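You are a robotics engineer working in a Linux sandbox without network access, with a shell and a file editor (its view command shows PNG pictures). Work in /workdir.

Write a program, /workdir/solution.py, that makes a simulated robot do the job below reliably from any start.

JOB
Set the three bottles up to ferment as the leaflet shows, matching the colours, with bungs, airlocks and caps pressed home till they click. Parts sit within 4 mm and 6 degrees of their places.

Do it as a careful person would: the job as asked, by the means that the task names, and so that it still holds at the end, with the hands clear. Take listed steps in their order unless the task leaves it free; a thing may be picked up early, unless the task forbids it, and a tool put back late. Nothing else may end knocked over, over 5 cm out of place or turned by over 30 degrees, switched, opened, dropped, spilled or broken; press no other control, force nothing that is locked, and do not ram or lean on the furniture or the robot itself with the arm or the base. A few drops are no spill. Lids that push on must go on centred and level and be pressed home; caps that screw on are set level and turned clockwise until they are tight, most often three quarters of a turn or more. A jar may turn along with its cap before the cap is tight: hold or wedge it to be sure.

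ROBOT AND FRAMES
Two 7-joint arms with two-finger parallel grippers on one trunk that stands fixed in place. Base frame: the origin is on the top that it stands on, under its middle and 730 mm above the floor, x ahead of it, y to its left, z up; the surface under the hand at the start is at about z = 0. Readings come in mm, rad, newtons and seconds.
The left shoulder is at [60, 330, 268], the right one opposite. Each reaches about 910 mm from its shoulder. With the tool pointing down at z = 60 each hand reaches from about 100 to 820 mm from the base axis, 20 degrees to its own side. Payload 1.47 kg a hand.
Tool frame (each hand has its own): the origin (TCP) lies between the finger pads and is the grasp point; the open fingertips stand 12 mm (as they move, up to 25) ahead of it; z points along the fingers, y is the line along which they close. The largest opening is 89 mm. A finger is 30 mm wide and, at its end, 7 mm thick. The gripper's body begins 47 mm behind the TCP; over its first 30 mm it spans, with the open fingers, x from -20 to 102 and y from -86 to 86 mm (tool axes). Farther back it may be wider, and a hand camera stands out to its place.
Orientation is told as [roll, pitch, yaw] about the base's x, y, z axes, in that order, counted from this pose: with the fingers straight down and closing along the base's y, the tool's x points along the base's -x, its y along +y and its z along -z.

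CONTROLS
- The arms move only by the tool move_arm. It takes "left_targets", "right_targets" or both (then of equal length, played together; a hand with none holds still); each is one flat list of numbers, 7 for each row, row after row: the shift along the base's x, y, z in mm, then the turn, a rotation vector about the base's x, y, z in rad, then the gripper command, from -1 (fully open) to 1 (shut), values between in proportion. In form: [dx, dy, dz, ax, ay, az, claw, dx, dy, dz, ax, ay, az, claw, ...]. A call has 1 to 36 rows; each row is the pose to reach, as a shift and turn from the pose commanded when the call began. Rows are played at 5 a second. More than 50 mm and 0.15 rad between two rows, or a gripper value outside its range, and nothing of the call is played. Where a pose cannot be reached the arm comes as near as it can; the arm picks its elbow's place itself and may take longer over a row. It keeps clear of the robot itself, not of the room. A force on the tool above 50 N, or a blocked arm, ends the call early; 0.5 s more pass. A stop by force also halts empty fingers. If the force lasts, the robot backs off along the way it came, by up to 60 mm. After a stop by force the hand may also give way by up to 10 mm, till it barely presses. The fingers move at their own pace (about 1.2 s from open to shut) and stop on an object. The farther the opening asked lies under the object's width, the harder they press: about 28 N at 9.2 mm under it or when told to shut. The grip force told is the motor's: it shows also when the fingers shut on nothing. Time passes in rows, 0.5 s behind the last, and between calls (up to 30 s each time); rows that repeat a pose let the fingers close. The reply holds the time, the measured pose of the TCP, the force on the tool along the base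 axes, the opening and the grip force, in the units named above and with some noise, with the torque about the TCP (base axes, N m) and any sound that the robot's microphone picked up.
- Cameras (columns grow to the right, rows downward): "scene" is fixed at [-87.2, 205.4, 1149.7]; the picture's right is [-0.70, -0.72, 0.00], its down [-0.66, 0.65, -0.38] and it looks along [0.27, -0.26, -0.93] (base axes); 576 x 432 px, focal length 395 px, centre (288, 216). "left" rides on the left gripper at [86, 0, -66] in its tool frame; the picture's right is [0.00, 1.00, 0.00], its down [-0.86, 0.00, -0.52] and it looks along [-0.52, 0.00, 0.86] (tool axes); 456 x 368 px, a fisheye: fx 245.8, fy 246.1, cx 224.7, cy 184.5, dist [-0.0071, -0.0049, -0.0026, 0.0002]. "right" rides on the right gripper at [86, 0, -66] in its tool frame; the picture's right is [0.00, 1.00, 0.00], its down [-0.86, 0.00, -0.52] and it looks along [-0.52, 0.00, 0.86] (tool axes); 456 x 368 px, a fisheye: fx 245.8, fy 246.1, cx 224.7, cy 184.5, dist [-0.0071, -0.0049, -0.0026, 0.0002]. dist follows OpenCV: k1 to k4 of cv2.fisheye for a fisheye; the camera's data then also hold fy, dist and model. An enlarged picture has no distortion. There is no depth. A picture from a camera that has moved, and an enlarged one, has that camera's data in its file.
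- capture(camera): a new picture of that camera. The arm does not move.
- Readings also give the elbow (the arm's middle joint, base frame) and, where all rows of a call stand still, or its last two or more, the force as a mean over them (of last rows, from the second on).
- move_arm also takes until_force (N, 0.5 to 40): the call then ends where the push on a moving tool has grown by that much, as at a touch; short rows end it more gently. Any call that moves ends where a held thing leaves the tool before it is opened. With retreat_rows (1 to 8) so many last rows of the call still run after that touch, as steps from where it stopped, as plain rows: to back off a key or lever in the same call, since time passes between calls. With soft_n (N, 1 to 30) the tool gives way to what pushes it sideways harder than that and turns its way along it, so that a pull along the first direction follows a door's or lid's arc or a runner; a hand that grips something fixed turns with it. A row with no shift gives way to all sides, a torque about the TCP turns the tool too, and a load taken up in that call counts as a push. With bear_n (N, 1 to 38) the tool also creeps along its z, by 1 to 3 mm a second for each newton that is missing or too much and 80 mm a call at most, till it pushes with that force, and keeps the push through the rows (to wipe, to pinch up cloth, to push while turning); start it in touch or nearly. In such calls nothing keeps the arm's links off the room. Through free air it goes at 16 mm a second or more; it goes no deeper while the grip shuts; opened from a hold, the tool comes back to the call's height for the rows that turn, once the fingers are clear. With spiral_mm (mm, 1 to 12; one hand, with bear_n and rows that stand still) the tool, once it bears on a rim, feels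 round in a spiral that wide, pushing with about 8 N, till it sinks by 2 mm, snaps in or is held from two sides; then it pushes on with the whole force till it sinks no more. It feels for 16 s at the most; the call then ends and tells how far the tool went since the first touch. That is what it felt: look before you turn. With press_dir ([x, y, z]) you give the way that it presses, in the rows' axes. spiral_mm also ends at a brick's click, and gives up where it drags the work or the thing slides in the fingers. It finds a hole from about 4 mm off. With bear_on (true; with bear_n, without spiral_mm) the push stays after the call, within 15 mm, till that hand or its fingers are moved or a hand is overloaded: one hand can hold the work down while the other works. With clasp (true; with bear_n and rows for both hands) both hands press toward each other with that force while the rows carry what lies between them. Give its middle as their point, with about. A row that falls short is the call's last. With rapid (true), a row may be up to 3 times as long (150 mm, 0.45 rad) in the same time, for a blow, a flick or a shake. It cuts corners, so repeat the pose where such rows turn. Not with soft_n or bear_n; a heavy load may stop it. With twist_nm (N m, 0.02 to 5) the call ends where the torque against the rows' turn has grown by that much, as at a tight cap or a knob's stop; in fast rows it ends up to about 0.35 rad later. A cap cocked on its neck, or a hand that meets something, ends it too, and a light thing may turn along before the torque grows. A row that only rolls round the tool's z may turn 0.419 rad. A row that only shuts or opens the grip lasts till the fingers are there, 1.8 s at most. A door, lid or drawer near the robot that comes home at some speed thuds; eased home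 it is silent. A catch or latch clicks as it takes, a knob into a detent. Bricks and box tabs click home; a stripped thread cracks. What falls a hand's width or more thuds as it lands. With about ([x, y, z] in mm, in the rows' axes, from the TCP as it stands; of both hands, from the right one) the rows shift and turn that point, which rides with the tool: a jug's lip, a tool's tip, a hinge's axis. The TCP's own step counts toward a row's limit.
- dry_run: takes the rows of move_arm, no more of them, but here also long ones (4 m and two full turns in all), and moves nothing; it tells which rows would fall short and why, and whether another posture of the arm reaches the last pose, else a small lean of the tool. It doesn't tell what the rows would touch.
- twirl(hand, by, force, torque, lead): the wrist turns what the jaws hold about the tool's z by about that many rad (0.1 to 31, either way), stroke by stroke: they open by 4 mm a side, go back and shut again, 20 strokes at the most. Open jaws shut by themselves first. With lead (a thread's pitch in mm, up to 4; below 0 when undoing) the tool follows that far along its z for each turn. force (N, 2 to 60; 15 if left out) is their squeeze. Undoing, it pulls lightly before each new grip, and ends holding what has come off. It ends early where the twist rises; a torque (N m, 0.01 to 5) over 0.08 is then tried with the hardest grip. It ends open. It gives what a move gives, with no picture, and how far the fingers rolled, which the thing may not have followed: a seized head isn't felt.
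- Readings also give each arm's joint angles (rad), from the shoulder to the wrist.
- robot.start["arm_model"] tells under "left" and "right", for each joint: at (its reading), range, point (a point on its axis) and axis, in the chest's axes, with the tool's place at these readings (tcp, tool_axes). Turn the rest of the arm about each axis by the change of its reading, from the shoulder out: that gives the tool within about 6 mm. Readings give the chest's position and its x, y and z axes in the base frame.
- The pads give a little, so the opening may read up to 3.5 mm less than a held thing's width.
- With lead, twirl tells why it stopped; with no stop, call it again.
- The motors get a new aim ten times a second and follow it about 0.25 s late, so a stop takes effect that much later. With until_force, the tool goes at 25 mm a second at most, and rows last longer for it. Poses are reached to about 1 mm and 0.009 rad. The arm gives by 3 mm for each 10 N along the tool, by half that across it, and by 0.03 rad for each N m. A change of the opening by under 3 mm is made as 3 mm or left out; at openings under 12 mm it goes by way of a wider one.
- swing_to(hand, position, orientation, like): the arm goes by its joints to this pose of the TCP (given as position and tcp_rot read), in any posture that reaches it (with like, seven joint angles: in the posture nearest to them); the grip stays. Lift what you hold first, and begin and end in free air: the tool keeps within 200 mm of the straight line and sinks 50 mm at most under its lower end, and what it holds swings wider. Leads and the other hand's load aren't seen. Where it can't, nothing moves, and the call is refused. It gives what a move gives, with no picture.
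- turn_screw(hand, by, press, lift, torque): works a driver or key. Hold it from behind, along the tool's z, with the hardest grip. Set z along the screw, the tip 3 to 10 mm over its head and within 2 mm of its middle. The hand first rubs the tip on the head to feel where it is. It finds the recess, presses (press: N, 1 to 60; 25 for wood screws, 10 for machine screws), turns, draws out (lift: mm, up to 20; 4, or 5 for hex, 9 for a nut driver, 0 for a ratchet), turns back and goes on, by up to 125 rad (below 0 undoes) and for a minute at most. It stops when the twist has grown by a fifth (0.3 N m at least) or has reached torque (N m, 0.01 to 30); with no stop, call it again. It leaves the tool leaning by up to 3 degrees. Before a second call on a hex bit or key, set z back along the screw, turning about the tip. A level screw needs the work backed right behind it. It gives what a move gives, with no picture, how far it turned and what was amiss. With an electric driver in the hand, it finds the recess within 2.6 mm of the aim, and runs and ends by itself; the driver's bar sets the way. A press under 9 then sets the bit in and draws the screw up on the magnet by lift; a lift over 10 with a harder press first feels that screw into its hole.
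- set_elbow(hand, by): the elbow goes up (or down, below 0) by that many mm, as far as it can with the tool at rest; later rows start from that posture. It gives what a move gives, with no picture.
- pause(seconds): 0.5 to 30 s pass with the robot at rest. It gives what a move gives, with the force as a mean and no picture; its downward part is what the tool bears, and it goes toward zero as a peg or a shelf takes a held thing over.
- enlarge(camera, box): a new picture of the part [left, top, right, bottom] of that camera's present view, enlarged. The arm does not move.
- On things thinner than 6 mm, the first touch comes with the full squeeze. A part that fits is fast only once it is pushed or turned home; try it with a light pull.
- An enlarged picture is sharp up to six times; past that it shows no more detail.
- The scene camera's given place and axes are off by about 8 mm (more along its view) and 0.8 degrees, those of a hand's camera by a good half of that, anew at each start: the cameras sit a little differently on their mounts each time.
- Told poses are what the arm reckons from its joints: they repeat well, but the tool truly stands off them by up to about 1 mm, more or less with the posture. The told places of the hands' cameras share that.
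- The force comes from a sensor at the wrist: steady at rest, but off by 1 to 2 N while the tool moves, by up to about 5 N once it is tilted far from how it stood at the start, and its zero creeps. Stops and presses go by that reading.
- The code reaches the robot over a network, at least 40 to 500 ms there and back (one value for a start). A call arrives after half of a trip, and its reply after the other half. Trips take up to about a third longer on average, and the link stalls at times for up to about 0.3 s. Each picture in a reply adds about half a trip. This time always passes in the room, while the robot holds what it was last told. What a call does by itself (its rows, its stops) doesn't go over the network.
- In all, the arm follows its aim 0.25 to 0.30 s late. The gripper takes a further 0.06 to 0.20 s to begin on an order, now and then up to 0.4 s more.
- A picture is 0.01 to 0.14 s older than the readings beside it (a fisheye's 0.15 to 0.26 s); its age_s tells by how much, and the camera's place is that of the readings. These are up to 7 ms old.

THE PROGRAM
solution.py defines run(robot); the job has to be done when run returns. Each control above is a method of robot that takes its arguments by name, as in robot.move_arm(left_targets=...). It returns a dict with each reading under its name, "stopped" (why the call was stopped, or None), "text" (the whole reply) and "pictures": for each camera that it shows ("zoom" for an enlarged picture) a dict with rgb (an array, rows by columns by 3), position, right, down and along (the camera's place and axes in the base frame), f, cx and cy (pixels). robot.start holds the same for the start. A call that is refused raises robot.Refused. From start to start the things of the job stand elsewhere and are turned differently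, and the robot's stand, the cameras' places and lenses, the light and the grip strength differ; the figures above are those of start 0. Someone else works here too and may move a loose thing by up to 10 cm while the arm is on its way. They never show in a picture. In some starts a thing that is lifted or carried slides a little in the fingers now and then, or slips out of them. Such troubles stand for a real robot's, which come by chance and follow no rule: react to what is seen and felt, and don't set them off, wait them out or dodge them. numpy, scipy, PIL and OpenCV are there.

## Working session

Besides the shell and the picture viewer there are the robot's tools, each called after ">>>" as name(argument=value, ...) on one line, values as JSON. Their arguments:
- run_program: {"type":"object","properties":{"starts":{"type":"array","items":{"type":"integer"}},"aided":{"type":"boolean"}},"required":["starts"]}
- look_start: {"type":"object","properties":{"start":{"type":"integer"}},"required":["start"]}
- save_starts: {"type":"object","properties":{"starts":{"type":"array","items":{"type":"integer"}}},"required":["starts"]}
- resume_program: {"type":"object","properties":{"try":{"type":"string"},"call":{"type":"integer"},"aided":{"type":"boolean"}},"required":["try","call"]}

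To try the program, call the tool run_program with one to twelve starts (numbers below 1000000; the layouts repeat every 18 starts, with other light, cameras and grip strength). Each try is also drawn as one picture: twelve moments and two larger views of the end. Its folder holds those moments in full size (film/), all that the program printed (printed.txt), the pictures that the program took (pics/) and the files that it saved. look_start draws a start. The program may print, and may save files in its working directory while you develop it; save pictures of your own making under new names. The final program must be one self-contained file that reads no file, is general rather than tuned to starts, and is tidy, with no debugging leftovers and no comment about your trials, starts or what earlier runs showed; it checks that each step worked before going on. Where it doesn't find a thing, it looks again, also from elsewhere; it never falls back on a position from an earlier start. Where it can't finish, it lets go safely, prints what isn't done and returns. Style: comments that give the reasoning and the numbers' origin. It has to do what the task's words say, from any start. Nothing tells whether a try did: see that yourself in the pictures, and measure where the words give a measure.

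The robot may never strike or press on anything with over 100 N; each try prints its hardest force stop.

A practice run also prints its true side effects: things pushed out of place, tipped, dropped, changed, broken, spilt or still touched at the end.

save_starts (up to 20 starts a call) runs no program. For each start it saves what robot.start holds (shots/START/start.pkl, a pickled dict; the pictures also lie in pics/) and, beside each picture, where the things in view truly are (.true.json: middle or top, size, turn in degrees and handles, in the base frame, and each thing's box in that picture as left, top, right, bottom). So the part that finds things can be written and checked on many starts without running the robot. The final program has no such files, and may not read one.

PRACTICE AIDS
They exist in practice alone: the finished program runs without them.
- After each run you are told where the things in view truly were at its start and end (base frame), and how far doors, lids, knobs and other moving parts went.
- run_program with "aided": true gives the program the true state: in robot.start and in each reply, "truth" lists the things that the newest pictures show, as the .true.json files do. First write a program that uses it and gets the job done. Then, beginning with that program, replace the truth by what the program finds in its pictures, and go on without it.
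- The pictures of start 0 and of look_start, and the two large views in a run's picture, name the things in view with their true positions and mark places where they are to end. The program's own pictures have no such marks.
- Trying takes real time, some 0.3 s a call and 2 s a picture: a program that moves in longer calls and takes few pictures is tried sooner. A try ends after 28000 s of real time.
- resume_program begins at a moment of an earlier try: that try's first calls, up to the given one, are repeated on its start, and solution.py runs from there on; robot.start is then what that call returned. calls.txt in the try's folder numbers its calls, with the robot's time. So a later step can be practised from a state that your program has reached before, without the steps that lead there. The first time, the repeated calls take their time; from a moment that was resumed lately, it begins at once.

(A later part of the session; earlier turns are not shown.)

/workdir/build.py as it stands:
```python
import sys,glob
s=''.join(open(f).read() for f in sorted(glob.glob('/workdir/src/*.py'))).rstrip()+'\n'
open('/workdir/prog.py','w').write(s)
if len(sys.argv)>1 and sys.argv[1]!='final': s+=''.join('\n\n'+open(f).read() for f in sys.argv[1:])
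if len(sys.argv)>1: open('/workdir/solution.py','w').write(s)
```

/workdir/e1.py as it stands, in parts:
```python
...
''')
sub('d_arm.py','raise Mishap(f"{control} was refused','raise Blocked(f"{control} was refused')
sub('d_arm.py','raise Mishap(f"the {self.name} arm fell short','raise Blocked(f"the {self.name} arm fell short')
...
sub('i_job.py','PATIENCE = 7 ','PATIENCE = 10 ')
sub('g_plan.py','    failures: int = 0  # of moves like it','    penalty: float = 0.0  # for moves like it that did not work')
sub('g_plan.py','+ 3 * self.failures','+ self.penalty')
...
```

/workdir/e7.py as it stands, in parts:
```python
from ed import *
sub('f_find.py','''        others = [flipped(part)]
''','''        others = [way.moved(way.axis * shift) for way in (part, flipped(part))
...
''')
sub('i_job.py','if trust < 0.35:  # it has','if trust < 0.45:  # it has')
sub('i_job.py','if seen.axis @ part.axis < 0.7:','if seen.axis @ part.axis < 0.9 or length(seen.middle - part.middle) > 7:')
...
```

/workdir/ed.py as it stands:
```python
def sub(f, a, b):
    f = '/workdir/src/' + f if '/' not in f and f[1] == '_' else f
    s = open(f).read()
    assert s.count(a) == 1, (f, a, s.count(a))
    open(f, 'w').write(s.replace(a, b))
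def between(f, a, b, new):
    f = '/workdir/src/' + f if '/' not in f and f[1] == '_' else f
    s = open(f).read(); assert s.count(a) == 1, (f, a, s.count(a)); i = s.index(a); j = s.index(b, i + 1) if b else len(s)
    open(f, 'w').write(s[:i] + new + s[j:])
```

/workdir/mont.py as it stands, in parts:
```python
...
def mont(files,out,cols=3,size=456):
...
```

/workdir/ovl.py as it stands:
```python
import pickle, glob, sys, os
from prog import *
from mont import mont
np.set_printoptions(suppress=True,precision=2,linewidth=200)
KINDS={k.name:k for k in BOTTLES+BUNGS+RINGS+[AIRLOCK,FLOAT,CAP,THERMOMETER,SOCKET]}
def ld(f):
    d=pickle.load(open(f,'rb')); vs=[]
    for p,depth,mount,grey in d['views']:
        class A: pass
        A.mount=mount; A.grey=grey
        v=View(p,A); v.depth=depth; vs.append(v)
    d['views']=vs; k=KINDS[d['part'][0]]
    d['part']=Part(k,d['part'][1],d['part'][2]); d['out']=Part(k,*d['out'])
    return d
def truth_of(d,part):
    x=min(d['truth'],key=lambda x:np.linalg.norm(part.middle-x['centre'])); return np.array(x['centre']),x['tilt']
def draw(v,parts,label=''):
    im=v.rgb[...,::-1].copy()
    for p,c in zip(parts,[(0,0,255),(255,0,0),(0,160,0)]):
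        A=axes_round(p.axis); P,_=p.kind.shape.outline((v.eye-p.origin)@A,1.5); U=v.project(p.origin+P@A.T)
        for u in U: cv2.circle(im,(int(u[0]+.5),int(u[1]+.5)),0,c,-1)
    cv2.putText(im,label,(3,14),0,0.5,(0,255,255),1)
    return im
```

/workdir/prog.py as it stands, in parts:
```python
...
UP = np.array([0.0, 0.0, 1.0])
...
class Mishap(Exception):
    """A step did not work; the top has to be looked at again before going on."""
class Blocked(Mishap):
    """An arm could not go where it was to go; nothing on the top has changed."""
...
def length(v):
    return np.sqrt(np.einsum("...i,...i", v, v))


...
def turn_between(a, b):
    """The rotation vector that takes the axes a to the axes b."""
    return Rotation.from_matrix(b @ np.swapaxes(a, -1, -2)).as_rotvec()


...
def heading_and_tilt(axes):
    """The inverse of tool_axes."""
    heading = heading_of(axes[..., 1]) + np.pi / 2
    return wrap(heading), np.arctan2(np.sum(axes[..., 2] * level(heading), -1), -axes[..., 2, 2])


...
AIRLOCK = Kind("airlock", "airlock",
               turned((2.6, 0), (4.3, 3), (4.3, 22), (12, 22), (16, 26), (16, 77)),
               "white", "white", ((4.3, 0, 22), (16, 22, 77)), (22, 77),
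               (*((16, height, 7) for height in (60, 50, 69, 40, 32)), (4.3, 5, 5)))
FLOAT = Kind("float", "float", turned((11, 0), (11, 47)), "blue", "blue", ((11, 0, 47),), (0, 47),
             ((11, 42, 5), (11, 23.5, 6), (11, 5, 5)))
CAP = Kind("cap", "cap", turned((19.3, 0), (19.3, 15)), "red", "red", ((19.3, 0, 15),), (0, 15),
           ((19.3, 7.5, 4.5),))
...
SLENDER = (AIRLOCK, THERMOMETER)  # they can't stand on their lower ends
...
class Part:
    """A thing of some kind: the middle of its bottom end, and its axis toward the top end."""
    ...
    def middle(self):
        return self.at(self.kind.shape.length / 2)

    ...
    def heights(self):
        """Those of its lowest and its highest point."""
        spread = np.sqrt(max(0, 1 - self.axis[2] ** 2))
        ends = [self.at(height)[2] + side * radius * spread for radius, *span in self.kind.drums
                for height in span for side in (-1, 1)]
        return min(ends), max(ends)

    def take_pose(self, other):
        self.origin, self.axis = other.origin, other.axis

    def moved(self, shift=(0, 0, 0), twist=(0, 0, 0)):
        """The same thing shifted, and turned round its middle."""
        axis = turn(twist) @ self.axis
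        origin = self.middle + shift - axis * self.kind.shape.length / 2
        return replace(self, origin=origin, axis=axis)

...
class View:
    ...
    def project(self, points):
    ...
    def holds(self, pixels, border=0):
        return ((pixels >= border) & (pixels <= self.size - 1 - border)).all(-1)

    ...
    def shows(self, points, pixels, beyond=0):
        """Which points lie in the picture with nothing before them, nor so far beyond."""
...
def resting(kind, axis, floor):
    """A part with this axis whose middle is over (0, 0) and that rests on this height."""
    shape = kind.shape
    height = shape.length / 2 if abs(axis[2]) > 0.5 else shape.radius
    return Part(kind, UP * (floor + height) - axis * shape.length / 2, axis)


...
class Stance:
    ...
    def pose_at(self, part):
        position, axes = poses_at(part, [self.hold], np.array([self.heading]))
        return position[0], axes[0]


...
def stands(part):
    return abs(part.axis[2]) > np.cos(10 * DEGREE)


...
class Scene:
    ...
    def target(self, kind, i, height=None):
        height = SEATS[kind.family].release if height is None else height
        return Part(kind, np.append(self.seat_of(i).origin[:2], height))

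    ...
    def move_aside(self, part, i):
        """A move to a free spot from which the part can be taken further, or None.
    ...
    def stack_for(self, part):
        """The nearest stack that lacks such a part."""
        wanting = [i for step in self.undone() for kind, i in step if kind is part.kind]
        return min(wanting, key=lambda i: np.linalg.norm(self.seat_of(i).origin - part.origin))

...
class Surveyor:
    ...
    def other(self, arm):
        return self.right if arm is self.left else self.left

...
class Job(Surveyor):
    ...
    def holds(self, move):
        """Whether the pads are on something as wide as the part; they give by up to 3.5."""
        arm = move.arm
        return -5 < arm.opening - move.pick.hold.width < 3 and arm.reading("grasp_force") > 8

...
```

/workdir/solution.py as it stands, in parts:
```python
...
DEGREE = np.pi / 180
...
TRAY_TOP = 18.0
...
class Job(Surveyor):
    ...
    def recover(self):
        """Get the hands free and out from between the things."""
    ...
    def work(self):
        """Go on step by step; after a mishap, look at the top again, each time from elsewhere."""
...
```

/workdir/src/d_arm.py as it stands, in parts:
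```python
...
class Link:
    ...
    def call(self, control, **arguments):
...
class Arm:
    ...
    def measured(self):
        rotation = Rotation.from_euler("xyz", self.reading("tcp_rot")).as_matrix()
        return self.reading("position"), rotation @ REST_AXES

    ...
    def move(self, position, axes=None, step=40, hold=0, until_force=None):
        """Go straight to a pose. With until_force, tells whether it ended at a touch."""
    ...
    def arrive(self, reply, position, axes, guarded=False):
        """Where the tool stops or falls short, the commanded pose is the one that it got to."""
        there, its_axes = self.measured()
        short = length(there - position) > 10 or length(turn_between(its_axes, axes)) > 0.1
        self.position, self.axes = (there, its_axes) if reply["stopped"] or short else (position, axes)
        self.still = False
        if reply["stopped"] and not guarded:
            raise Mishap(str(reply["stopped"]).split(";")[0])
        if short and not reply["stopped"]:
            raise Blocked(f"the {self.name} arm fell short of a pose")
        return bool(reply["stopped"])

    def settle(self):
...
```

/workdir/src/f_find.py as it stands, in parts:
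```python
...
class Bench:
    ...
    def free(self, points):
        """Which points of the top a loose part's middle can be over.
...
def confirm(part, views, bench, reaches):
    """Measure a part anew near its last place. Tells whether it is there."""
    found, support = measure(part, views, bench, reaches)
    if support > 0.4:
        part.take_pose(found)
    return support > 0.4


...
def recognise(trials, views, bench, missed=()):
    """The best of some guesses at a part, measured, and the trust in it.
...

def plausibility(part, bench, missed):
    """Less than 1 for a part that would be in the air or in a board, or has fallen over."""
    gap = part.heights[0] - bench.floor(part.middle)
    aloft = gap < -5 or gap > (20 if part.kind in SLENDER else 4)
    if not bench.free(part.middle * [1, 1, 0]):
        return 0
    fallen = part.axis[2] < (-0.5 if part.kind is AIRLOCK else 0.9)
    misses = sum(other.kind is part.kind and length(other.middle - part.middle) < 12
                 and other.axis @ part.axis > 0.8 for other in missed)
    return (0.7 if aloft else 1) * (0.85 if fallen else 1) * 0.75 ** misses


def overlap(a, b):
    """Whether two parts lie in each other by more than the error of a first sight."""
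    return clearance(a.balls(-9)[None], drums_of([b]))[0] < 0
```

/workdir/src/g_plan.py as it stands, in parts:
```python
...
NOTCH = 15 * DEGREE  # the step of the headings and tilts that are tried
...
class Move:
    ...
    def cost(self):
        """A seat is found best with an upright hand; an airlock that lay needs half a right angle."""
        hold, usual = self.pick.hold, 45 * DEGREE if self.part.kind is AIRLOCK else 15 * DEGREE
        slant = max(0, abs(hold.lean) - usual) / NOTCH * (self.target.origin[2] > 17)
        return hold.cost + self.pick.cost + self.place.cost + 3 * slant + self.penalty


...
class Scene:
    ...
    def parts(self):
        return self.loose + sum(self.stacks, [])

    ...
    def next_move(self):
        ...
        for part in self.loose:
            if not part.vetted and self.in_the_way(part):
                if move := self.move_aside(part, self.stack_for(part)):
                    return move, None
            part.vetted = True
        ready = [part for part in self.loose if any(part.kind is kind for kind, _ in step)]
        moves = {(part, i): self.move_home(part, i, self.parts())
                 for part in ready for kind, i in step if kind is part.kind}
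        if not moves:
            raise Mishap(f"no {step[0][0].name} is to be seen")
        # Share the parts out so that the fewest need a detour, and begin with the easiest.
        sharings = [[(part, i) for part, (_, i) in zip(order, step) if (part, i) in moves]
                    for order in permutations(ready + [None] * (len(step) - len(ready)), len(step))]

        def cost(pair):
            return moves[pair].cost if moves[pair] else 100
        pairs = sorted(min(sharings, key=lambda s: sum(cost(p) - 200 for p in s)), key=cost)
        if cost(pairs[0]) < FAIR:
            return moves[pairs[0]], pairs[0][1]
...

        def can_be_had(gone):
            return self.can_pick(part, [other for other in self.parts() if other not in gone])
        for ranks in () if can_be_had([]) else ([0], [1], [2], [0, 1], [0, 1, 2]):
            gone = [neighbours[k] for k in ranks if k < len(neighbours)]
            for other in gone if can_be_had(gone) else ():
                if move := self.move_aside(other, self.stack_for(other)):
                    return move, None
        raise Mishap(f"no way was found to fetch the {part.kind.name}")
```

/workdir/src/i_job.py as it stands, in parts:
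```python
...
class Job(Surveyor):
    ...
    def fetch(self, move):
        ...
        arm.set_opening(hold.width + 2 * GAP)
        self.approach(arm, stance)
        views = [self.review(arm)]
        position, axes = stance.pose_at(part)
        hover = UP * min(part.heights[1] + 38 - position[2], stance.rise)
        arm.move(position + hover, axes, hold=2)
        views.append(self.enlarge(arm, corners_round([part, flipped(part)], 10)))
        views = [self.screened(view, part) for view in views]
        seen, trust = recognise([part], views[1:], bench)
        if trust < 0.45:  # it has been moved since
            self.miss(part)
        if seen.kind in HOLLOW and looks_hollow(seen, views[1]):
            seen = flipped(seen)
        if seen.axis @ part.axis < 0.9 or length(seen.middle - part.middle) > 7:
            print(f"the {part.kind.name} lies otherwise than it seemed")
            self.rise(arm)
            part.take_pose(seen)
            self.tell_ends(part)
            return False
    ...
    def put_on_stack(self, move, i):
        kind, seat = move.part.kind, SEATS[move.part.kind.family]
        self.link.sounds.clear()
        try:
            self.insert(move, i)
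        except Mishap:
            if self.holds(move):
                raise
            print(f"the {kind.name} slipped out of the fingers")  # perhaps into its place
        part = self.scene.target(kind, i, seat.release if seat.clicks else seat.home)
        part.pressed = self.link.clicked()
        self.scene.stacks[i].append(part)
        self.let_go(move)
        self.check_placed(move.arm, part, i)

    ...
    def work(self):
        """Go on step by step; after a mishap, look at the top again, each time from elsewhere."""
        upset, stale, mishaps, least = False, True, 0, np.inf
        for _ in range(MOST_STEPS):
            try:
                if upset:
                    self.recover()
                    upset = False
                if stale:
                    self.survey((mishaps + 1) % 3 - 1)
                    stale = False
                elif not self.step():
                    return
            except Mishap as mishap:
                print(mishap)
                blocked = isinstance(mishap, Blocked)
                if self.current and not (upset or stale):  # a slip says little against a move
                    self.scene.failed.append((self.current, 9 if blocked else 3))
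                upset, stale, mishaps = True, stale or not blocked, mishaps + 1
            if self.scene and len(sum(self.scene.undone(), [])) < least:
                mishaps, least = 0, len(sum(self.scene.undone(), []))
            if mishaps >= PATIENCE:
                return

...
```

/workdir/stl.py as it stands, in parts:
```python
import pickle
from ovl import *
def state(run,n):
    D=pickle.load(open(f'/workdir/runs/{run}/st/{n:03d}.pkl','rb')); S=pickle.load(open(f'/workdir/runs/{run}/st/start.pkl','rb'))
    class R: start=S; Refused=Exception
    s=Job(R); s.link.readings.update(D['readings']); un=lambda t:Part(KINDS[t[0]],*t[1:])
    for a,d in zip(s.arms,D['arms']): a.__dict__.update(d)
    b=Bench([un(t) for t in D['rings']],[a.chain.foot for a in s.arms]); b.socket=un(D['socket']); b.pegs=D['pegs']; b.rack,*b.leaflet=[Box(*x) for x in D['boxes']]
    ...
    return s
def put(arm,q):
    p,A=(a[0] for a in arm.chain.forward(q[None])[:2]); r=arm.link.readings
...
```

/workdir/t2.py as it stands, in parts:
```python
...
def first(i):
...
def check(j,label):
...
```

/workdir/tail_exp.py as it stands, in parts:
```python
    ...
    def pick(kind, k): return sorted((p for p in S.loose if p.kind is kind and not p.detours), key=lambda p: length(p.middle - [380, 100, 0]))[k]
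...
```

```bash
cd /workdir; export OMP_NUM_THREADS=1; python3 - <<'EOF' 2>&1 | cut -c1-200
from t2 import *
j=first(7); check(j,'7')
for k,s,t,p in j.rep:
    if k is CAP: print(k.name,round(s,2),round(t,2),p.middle)
p=Part(CAP,np.array([197.,-361,0])); ims=[]
for v in j.views:
    u=v.project(p.middle)
    if v.holds(u):
        print(v.arm.name,v.eye.round(),u.round(),v.shows(p.middle[None],u[None]),v.shows(p.middle[None],u[None],1000))
        im=v.rgb[...,::-1].copy(); cv2.circle(im,(int(u[0]),int(u[1])),20,(0,255,0),1); ims.append(im)
mont(ims[:9],'v.png',3,400)
print(j.scene.bench.rack.centre)
EOF
```

```text
7 15/16 24s cid 0.60/0.46 [MISSING dust cap [197.0, -361.0, 8.0] 0]
cap 0.93 0.89 [ 494.86 -114.87    7.17]
cap 0.9 0.89 [ 477.19 -299.67    7.3 ]
cap 0.56 0.92 [ 477.19 -299.64    7.31]
cap 0.44 0.92 [ 476.41 -298.99    7.61]
cap 0.4 0.15 [ 478.54 -281.15   19.21]
cap 0.37 0.14 [ 483.16 -103.1    19.25]
cap 0.34 0.16 [ 466.38 -281.03   28.2 ]
cap 0.3 0.18 [ 492.51 -100.92   19.3 ]
left [291. -59. 464.] [338.  57.] [ True] [ True]
left [408. 174. 479.] [441. 171.] [ True] [ True]
left [440. 369. 479.] [452. 282.] [False] [False]
left [474. 408. 442.] [440. 220.] [ True] [ True]
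left [298. 678. 442.] [348. 314.] [False] [False]
left [469.  55. 402.] [454.  84.] [False] [False]
left [392. 195. 402.] [173. 284.] [ True] [ True]
left [346. 183. 272.] [ 68. 281.] [ True] [ True]
left [477. 132. 272.] [401. 273.] [ True] [ True]
right [287.  60. 460.] [278. 334.] [ True] [ True]
right [ 407. -170.  474.] [262. 309.] [ True] [ True]
right [ 440. -365.  474.] [231. 298.] [ True] [ True]
right [ 473. -404.  438.] [225. 190.] [ True] [ True]
right [ 454. -189.  439.] [258. 199.] [ True] [ True]
right [313.  28. 439.] [277. 228.] [ True] [ True]
right [458. -59. 398.] [267. 239.] [ True] [ True]
right [304. -69. 398.] [54. 86.] [ True] [ True]
right [393. -20. 268.] [134. 275.] [ True] [ True]
right [ 470. -133.  268.] [400. 206.] [ True] [ True]
[ 366. -357.    6.]
```

View /workdir/v.png

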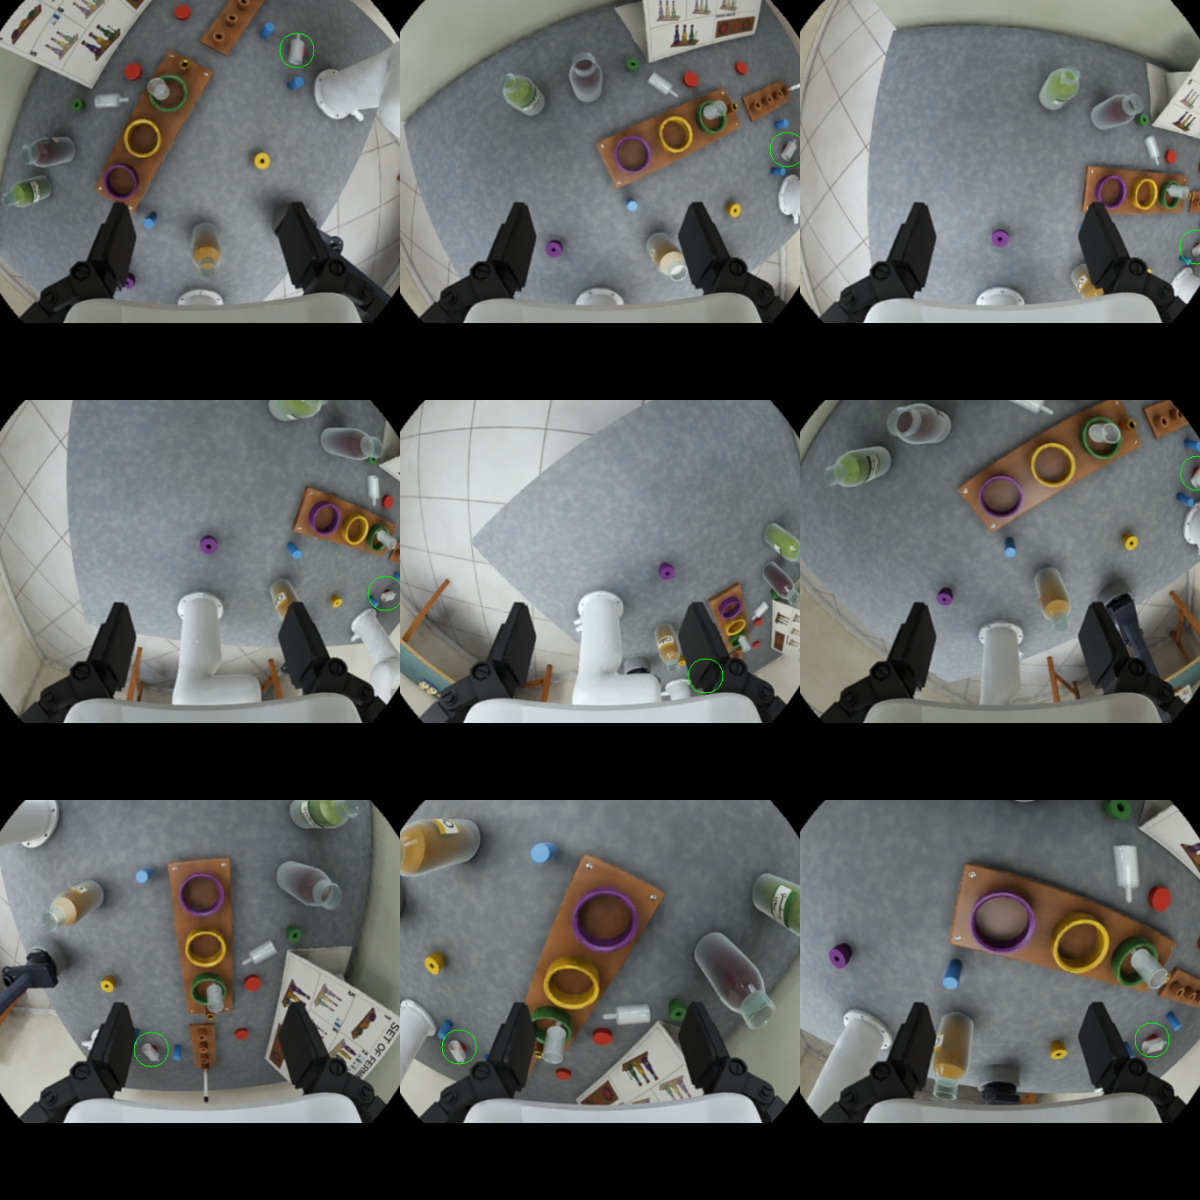

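```bash
cd /workdir; export OMP_NUM_THREADS=1; python3 - <<'EOF'
from ed import *
between('f_find.py','def plausibility(','def overlap(','''def plausibility(part, bench, missed):
    """Less than 1 for a part that would be in the air or in a board, or has fallen over.

    It is 0 off the free top, and for a slender part that would stand by itself.
    """
    floor = bench.floor(part.middle)
    unsupported = part.kind in SLENDER and part.axis[2] > 0.95 and floor == 0
    if unsupported or not bench.free(part.middle * [1, 1, 0]):
        return 0
    aloft = not -5 < part.heights[0] - floor < (20 if part.kind in SLENDER else 4)
    fallen = part.axis[2] < (-0.5 if part.kind is AIRLOCK else 0.9)
    misses = sum(other.kind is part.kind and length(other.middle - part.middle) < 12
                 and other.axis @ part.axis > 0.8 for other in missed)
    return (0.7 if aloft else 1) * (0.85 if fallen else 1) * 0.75 ** misses


''')
sub('i_job.py','''        seen, trust = recognise([part], views[1:], bench)
        if trust < 0.45:  # it has been moved since
''','''        seen, _ = recognise([part], views[1:], bench)
        if not confirm(seen, views[1:], bench, (4, 2, 1)):  # it has been moved since
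''')
sub('g_plan.py','''        if not moves:
            raise''','''        if not moves:
            self.missed.clear()  # one of those may have been right after all
            raise''')
sub('g_plan.py','''        raise Mishap(f"no way was found''','''        self.missed.append(part)  # what is out of reach may be no part at all
        raise Mishap(f"no way was found''')
sub('i_job.py','''                upset, stale, mishaps = True, stale or not blocked, mishaps + 1
''','''                upset, mishaps = True, mishaps + 1
                stale |= not blocked or mishaps % 3 == 0
''')
EOF
./show.sh 024_start309 191 209 | head -40; grep -n "next_move\|MISHAP\|== fetch" runs/024_start306/log.txt | cut -c1-170 | tail -16
```

```text
[191] FIT measure_load green bung sup 0.62 d=[-0.3 -0.6 0.1] dang=0.0 o=[268.2 576.9 81. ] tilt=0.1 | vs green bung [ 0.2 -0.1 -0. ] tilt 0
[191] FIT measure_load green bung sup 0.70 d=[-1.2 -0.2 -0.9] dang=1.4 o=[266.9 577.2 80. ] tilt=1.4 | vs green bung [-0.8 0.2 -1. ] tilt 0
[191] == fetch 10s True
[192] L swing to [268.4 577.7 330. ] at [268.5 578.1 330.1] w=26.8 g=24.6 F=[0.2, 0.0, -0.4] 
[193] L swing to [421.6 376.3 298.5] at [357.5 499.5 315.7] w=20.4 g=0.0 F=[3.6, -7.2, -2.0] STOP stopped (left hand): the held thing left the tool; the commanded pose is now the measured on
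[193] MISHAP in insert stopped (left hand): the held thing left the tool
[195] == recover 1s None
[196] L swing to [433.3 317.7 329. ] at [433.7 317. 329.1] w=88.8 g=0.0 F=[0.1, 0.1, 0.2] 
[197] L swing to [390.6 95.3 340. ] at [391.1 96.5 340.2] w=88.8 g=0.0 F=[0.1, 0.0, 0.0] 
[199] FIT check_placed green bung sup 0.16 d=[ 2.4 -2.3 -2.2] dang=0.0 o=[392.9 93. 152.8] tilt=0.0 | vs gooseberry wine bottle [ 1.9 -2. 74.8] tilt 0
[200] L swing to [390.6 95.4 340. ] at [390.4 95.4 339.8] w=88.8 g=0.0 F=[0.3, 0.0, 0.1] 
[202] FIT check_placed green bung sup 0.18 d=[ 0.8 -0.5 -1.3] dang=0.0 o=[391.4 94.9 153.7] tilt=0.0 | vs gooseberry wine bottle [ 0.4 -0.1 75.7] tilt 0
[203] L swing to [390.7 95.3 340. ] at [390.5 95.5 339.9] w=88.8 g=0.1 F=[0.1, -0.2, 0.2] 
[205] FIT check_placed green bung sup 0.14 d=[ 1.9 -0.8 -2. ] dang=2.3 o=[391.9 94.7 153. ] tilt=2.3 | vs gooseberry wine bottle [ 1.5 -0.5 75. ] tilt 0
[206] L swing to [390.6 95.3 340. ] at [390.6 95.4 339.7] w=88.8 g=0.1 F=[0.2, -0.1, 0.1] 
[208] FIT check_placed green bung sup 0.19 d=[ 2.4 -2.9 -5. ] dang=14.2 o=[389.7 94.1 150.5] tilt=14.2 | vs gooseberry wine bottle [ 2. -2.6 72. ] tilt 0
[208] MISHAP in check_placed the green bung is not in its place
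[208] == recover 0s None
[209] L swing to [217.8 -80.6 360. ] at [217. -80.5 359.8] w=88.8 g=0.1 F=[0.7, 0.0, 0.0] 
755:[598] == next_move 1s left float [519.7  29.5  26.4] -> 0 [339.2  53.  227.5] cost 3.6 head/tilt [array([-180.,    0.]), array([-180.,    0.])] contact 42 hc 0.0
768:[607] == fetch 8s True
788:[620] == next_move 9s left cap [ 68.2 -62.9   7. ] -> 1 [340.2 -49.8 239.5] cost 12.0 head/tilt [array([-15., -30.]), array([165., -30.])] contact 7.5 hc 2.5
802:[630] == fetch 14s True
829:[649] == next_move 5s left cap [ 172.5 -143.4   19.2] -> 0 [339.6  53.  239.5] cost 13.0 head/tilt [array([-77.,  60.]), array([-180.,  -30.])] contact 7.5 hc 0.0
843:[657] == fetch 10s False
844:[657] == next_move 8s left cap [ 172.3 -145.5   19.3] -> None [170.  -45.    7.5] cost 12.8 head/tilt [array([111., -30.]), array([-120.,   60.])] contact 7.5 hc 2.5
863:[667] == fetch 16s True
877:[677] == next_move 2s left cap [170.4 -44.9   8.2] -> 0 [339.6  53.  239.5] cost 2.9 head/tilt [array([-150.,    0.]), array([-120.,    0.])] contact 7.5 hc 0.0
891:[687] == fetch 12s True
925:[711] == next_move 3s right cap [  85.  -240.     7.2] -> None [ 170.  -195.     7.5] cost 12.1 head/tilt [array([ 75., -38.]), array([ 75., -38.])] contact 7.5 hc 2.
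943:[726] == fetch 16s True
954:[734] == next_move 1s left cap [ 169.3 -194.9    7.8] -> 2 [ 340.3 -154.5  239.5] cost 5.4 head/tilt [array([ 45., -15.]), array([ 30., -15.])] contact 7.5 hc 1.0
975:[750] == fetch 19s True
1003:[769] == next_move 0s right thermometer [ 362.6 -477.    82.9] -> 3 [ 340.9 -220.9   89.5] cost 3.3 head/tilt [array([-30., -15.]), array([-45., -15.])] contact 135 
1019:[782] == fetch 12s True
```

```bash
cd /workdir; grep -E "^\[19[345]\]" runs/024_start309/log.txt | cut -c1-250; grep -B1 -A3 "held thing left" runs/02*/log.txt | grep -E "move|swing" | cut -c1-200 | sed 's/runs.//; s/.log.txt//' | head -40
```

```text
[193] L swing to [421.6 376.3 298.5] t=235.0 at [357.5 499.5 315.7] w=20.4 g=0.0 F=[3.6, -7.2, -2.0] STOP stopped (left hand): the held thing left the tool; the commanded pose is now the measured one HEARD thud, thud
[193] MISHAP in insert stopped (left hand): the held thing left the tool
[194] L move [0. 0. 0.] rot 0.0 uf=None t=236.2 at [350.7 508.9 318. ] w=39.2 g=0.1 F=[0.1, -0.1, -0.1]  
[195] L move [0. 0. 0.] rot 0.0 uf=None t=237.7 at [350.7 508.9 317.9] w=88.8 g=0.0 F=[0.1, 0.0, -0.1]  
[195] == recover 1s None
020_start200:[122] R move [  0.2  -0.4 -98.5] rot 0.0 uf=None t=164.1 at [170.4  29.2  60.4] w=66.7 g=0.1 F=[-0.5, 0.4, 0.2] STOP stopped in row 5 (right hand): the held thing left the to
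020_start200-[123] R move [ 0.   0.  98.6] rot 0.0 uf=None t=166.0 at [170.3  29.  159.4] w=66.7 g=0.1 F=[-0.1, 0.2, -0.2]  
020_start200-[124] R move [0. 0. 0.] rot 0.0 uf=None t=167.3 at [170.4  29.  159.3] w=88.7 g=0.1 F=[-0.2, 0.1, 0.0]  
020_start200-[125] R swing to [ 326.7 -129.8  266.5] t=168.9 at [ 326.9 -130.4  266.4] w=88.7 g=0.1 F=[0.2, 0.7, 0.0]  
020_start200-[186] L move [0. 0. 0.] rot 0.0 uf=None t=262.4 at [429.9 366.4 155.8] w=37.5 g=24.7 F=[-0.5, 0.7, 0.2]  
020_start200:[187] L move [ 0.   0.  63.9] rot 0.0 uf=None t=263.7 at [430.3 366.2 219.9] w=28.5 g=0.0 F=[-0.6, -0.1, 0.7] STOP stopped in row 5 (left hand): the held thing left the tool;
020_start200-[188] L move [0. 0. 0.] rot 0.0 uf=None t=265.4 at [430.4 366.2 219.8] w=88.3 g=0.0 F=[-0.6, -0.2, 0.8]  
020_start200-[189] L swing to [397.6 188.4 290. ] t=266.9 at [397.4 187.2 290. ] w=88.3 g=0.0 F=[-0.7, -0.6, 0.2]  
020_start200-[190] L swing to [286.7  50.1 360. ] t=269.0 at [287.2  49.9 360.3] w=88.3 g=0.1 F=[0.2, -0.1, 0.4]  
020_start205-[180] R move [0. 0. 0.] rot 0.0 uf=None t=282.1 at [165.4 127.1 157.2] w=33.9 g=26.2 F=[0.0, -0.6, 0.1]  
020_start205:[181] R move [ 0.   0.  63.2] rot 0.0 uf=None t=283.5 at [165.6 127.3 220.3] w=24.3 g=0.0 F=[0.1, -0.5, -0.4] STOP stopped in row 5 (right hand): the held thing left the tool
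020_start205-[182] L move [0. 0. 0.] rot 0.0 uf=None t=286.1 at [249.7 659.2 449.7] w=88.3 g=0.1 F=[-0.2, -0.5, 0.9]  
020_start205-[183] R move [0. 0. 0.] rot 0.0 uf=None t=288.1 at [165.7 127.3 220.2] w=88.8 g=0.1 F=[0.3, -0.3, -0.4]  
020_start205-[184] R swing to [364.9 -77.6 306.5] t=289.9 at [365.6 -78.4 306.5] w=88.8 g=0.1 F=[0.4, 0.0, -0.4]  
020_start215:[278] L swing to [564.6 125.8 159. ] t=415.8 at [556.7 108.4 152.1] w=20.7 g=0.1 F=[-0.1, 0.8, 0.7] STOP stopped (left hand): the held thing left the tool; the commanded pose
020_start215-[279] L move [0. 0. 0.] rot 0.0 uf=None t=417.6 at [556.2 108.  152.8] w=88.7 g=0.1 F=[-0.5, 0.8, 0.2]  
020_start215-[280] R move [0. 0. 0.] rot 0.0 uf=None t=420.2 at [ 264.3 -473.6  480.3] w=88.4 g=0.2 F=[0.4, -0.4, -0.1]  
020_start215-[281] L swing to [217.9 -80.6 360. ] t=422.6 at [217.3 -80.6 359.3] w=88.7 g=0.1 F=[0.4, 0.2, -0.2]  
024_start309-[192] L swing to [268.4 577.7 330. ] t=233.7 at [268.5 578.1 330.1] w=26.8 g=24.6 F=[0.2, 0.0, -0.4]  
024_start309:[193] L swing to [421.6 376.3 298.5] t=235.0 at [357.5 499.5 315.7] w=20.4 g=0.0 F=[3.6, -7.2, -2.0] STOP stopped (left hand): the held thing left the tool; the commanded pos
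024_start309-[194] L move [0. 0. 0.] rot 0.0 uf=None t=236.2 at [350.7 508.9 318. ] w=39.2 g=0.1 F=[0.1, -0.1, -0.1]  
024_start309-[195] L move [0. 0. 0.] rot 0.0 uf=None t=237.7 at [350.7 508.9 317.9] w=88.8 g=0.0 F=[0.1, 0.0, -0.1]  
```

```bash
cd /workdir; export OMP_NUM_THREADS=1; python3 - <<'EOF'
from ed import *
sub('d_arm.py','''        there, its_axes = self.measured()
        short = length(there - position) > 10 or length(turn_between(its_axes, axes)) > 0.1
        self.position, self.axes = (there, its_axes) if reply["stopped"] or short else (position, axes)
        self.still = False
        if reply["stopped"] and not guarded:
            raise Mishap(str(reply["stopped"]).split(";")[0])
        if short and not reply["stopped"]:
            raise Blocked(f"the {self.name} arm fell short of a pose")
        return bool(reply["stopped"])
''','''        stop, self.still = reply["stopped"], False
        if stop and not guarded:
            self.link.call("pause", seconds=0.5)  # at full speed it overshoots, and comes back
            self.position, self.axes = self.measured()
            raise Mishap(str(stop).split(";")[0])
        there, its_axes = self.measured()
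        short = length(there - position) > 10 or length(turn_between(its_axes, axes)) > 0.1
        self.position, self.axes = (there, its_axes) if stop or short else (position, axes)
        if short and not stop:
            raise Blocked(f"the {self.name} arm fell short of a pose")
        return bool(stop)
''')
sub('i_job.py','''            if self.holds(move):
                raise
''','''            if self.holds(move) or move.arm.way_out is None:
                raise
''')
EOF
python3 build.py; cat t20.py | cut -c1-260; cat tail_exp.py | cut -c1-240
```

```text
from t8 import *
from stl import state
for run,n in [a.split(':') for a in sys.argv[1:]]:
    j=state(run,int(n)); t=time.time()
    for p in j.scene.loose: p.detours=0; p.vetted=False
    print(run,*simulate(j,j.scene,limit=40),'%.0fs'%(time.time()-t),flush=True)
_job = _run
def _run(robot):
    if int(os.getcwd().split("start")[-1]) not in (301, 306): return _job(robot)
    j = Job(robot); j.survey(0); S = j.scene; shots = []
    def look(part, label):
        arm = min(j.arms, key=lambda a: length(a.chain.foot - part.origin)); arm.set_opening(60)
        j.travel(j.other(arm), j.other(arm).parked)
        for h in (-130, -45, 45, 130):
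            try: j.hover(arm, part.origin, 220, h)
            except Mishap as e: print(e); continue
            v = j.enlarge(arm, corners_round([part], 12))
            shots.append((label, part.kind.name, part.origin, part.axis, v.picture, arm.mount, arm.grey))
        pickle.dump(shots, open('shots.pkl', 'wb'))
    def put(part, turns):
        S.memo.clear(); best = []
        for spot in S.free_spots(part, part.middle):
            rests = S.rests(part, spot, turns)
            if turns == 1 and part.kind not in SLENDER: rests = [resting(part.kind, s * r.axis, 0).moved(spot) for r in rests for s in (1, -1)]
            best += [m for m in (S.move(part, r, S.parts()) for r in rests) if m]
            if len(best) > 4: break
        m = cheapest(best); print(part.kind.name, turns, m and round(m.cost, 1))
        j.current = m
        if m and j.fetch(m): j.put_aside(m); return S.loose[-1]
    def pick(kind, k): return sorted((p for p in S.loose if p.kind is kind and not p.detours), key=lambda p: length(p.middle - [380, 100, 0]))[k]
    for kind, seq in ((FLOAT, (1, 2)), (CAP, (1, 2))):
        try:
            p = pick(kind, 0)
            for t in seq:
                p = put(p, t)
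                if p is None: break
                look(p, t)
        except Mishap as e:
            print('MISHAP', e); j.recover()
    j.recover()
    j.work(); j.finish(); print(j.left_to_do())
```

```bash
cd /workdir; export OMP_NUM_THREADS=1; cat t8.py | cut -c1-220; cat > t26.py <<'EOF'
from t8 import *
from stl import state
run,n=sys.argv[1].split(':')
for kind in (CAP,FLOAT):
  for spot in ([250,250],[520,60],[200,-100],[300,-250],[480,420]):
    j=state(run,int(n)); t=time.time(); S=j.scene
    p=next(p for p in S.loose if p.kind is kind); q=resting(kind,-UP,0).moved(np.array([*spot,0.]))
    if any(length((o.middle-q.middle)[:2])<45 for o in S.loose if o is not p): continue
    p.take_pose(q); out=[]
    for k in range(4):
        S.memo={}; t=time.time()
        if stands(p) and p.axis[2]>0: break
        m=S.move_aside(p,S.stack_for(p))
        if not m: out.append('NONE'); break
        out.append(f"{m.arm.name[0]} {m.cost:.0f} {m.target.middle.round()} ax {m.target.axis.round(1)} tilts {[round(float(np.degrees(heading_and_tilt(st.pose_at(x)[1])[1]))) for x,st in ((p,m.pick),(m.target,m.place))]} {time.time()-t:.0f}s"); p.take_pose(m.target); p.detours+=1
    print(kind.name,spot,*out,flush=True)
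EOF
python3 t26.py 024_start314:$(ls runs/024_start314/st | grep -E '^[0-9]' | sed -n 15p | cut -c1-3) 2>&1 | cut -c1-260
```

```text
# offline planning test on found parts, with routes
from dl import *
from stl import put, worst
import prog
K={k.name:k for k in BOTTLES+BUNGS+RINGS+[AIRLOCK,FLOAT,CAP,THERMOMETER]}
def setup(i):
    if not os.path.exists(f'v/start{i}.pkl'):
        D=pickle.load(open(RUNS[i]+'/data.pkl','rb')); pickle.dump({**D['start'],'pictures':{'left':None,'right':None}},open(f'v/start{i}.pkl','wb'))
    class R: start=pickle.load(open(f'v/start{i}.pkl','rb')); Refused=Exception
    j=Job(R); B0,found=pickle.load(open(f'v/found{i}.pkl','rb'))
    B=Bench([Part(K[r.kind.name],r.origin) for r in B0.rings],B0.feet); B.leaflet,B.rack,B.pegs=B0.leaflet,B0.rack,B0.pegs
    S=j.scene=Scene(j.arms,B); S.loose=[Part(K[p.kind.name],p.origin,p.axis) for p,s in found if s>.3]
    if i==7 and sum(p.kind is CAP for p in S.loose)<3: S.loose.append(Part(CAP,np.array([206,-354,0.])))
    for a in j.arms: put(a,a.parked)
    return j,S
import os
def say(m,i):
    t=[np.degrees(heading_and_tilt(poses_at(p,[s.hold],np.array([s.heading]))[1][0])[1]) for p,s in ((m.part,m.pick),(m.target,m.place))]
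    return f"{m.part.kind.name[:3]}{m.arm.name[0].upper()}>{'%d'%i if i is not None else '(%d,%d,%d)'%(*m.target.middle[:2],np.degrees(angle_between(m.target.axis,UP)).round())}:{m.cost:.0f}"+(f"/{t[0]:.0f},{t[1]:.0f}" i
def go(j,arm,q):
    if np.abs(q-arm.posture).max()<0.05: return ''
    J=Journey(arm,q,j.obstacles(arm)); flag=[]; ww=J.winding_way
    def w(): t=time.time(); r=ww(); flag.append('~%.0fs'%(time.time()-t)); return r
    J.winding_way=w; st=J.way(); put(arm,q)
    return ' NOWAY' if st is None else ''.join(flag)
def simulate(j,S,routes=True,limit=30):
    out=[]
    while S.undone() and len(out)<limit:
        try: m,i=S.next_move()
        except Mishap as e: out.append('FAIL '+str(e)+str([(p.middle.round(),p.axis.round(1)) for p in S.loose if p.kind is S.undone()[0][0][0]])); break
        s=say(m,i); a=m.arm; o=j.other(a)
        if routes:
            a.asked_opening=a.link.readings[a.name+'_width']=m.pick.hold.width+9
            s+=go(j,o,o.parked)+go(j,a,m.pick.posture)
        S.loose.remove(m.part); S.memo.clear()
        if routes: a.load=m.pick.hold.part; s+=go(j,a,m.place.posture); a.load=None
        out.append(s)
        if i is None: S.loose.append(replace(m.target,detours=m.part.detours+1,vetted=True))
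        else: S.stacks[i].append(S.target(m.part.kind,i,SEATS[m.part.kind.family].home))
    return out
if __name__=='__main__':
  for i in map(int,sys.argv[1:]):
    t=time.time(); j,S=setup(i); out=simulate(j,S); print(i,'%.0fs'%(time.time()-t),*out,flush=True)
cap [250, 250] l 35 [420. 230.  19.] ax [-1.   0.3  0. ] tilts [52, -37] 12s r 11 [395. 230.   8.] ax [0. 0. 1.] tilts [-30, 60] 1s
cap [520, 60] r 35 [570.  55.  19.] ax [-0.2  1.   0. ] tilts [52, -37] 3s l 11 [570.  55.   8.] ax [0. 0. 1.] tilts [-30, 60] 1s
cap [200, -100] l 34 [220. 105.  19.] ax [0.3 1.  0. ] tilts [60, -30] 31s r 12 [220. 105.   8.] ax [0. 0. 1.] tilts [-30, 60] 1s
cap [300, -250] l 36 [195. -70.  19.] ax [ 0.4 -0.9  0. ] tilts [60, -30] 27s l 13 [195. -95.   8.] ax [0. 0. 1.] tilts [-30, 60] 1s
cap [480, 420] l 32 [445. 230.  19.] ax [-1.   0.3  0. ] tilts [60, -30] 2s r 11 [420. 230.   8.] ax [0. 0. 1.] tilts [-30, 60] 1s
float [250, 250] l 12 [270. 205.  11.] ax [-0.9 -0.4  0. ] tilts [-45, 45] 8s r 9 [270. 205.  24.] ax [0. 0. 1.] tilts [45, -45] 3s
float [520, 60] r 12 [570.  55.  11.] ax [-0.2  1.   0. ] tilts [60, -30] 7s l 9 [570.  55.  24.] ax [0. 0. 1.] tilts [-30, 60] 2s
float [200, -100] l 11 [ 195. -120.   11.] ax [ 0.3 -0.9  0. ] tilts [-45, 45] 9s l 10 [ 195. -145.   24.] ax [0. 0. 1.] tilts [-30, 60] 3s
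float [300, -250] r 12 [ 295. -395.   11.] ax [-0.4  0.9  0. ] tilts [-45, 45] 25s l 9 [ 245. -345.   24.] ax [0. 0. 1.] tilts [45, -45] 4s
float [480, 420] l 10 [445. 230.  11.] ax [-1.   0.3  0. ] tilts [60, -30] 4s r 9 [420. 230.  24.] ax [0. 0. 1.] tilts [-30, 60] 2s
```

```bash
cd /workdir; export OMP_NUM_THREADS=1; python3 - <<'EOF'
from ed import *
between('g_plan.py','''        """A seat is found best''','''        return hold.cost + self.pick.cost''','''        """A seat is found best with an upright hand; an airlock that lay needs 45 degrees."""
        hold, usual = self.pick.hold, (45 if self.part.kind is AIRLOCK else 15) * DEGREE
        to_seat = self.target.axis[2] > 0.9 and self.target.origin[2] >= TRAY_TOP
        slant = max(0, abs(hold.lean) - usual) / NOTCH * to_seat
''')
s=open('tail_exp.py').read()
s=s.replace("(301, 306)","(322, 323)")
s=s.replace("""            best += [m for m in (S.move(part, r, S.parts()) for r in rests) if m]
""","""            rest_of = [o for o in S.parts() if o is not part]
            best += [m for m in (S.move(part, r, S.parts()) for r in rests) if m and (turns == 2 or S.move(m.target, resting(part.kind, -UP, 0).moved(spot), rest_of))]
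""").replace("if len(best) > 4: break","if len(best) > 1: break")
s=s.replace("for h in (-130, -45, 45, 130):","for h in (-100, 20) if label == 2 else ():")
s=s.replace("    j.recover()\n    j.work()","    j.recover()\n    j.work()")
open('tail_exp.py','w').write(s)
EOF
python3 build.py tail_dev.py tail_exp.py; python3 -c "import ast;ast.parse(open('solution.py').read())"
```

```text
(no output)
```

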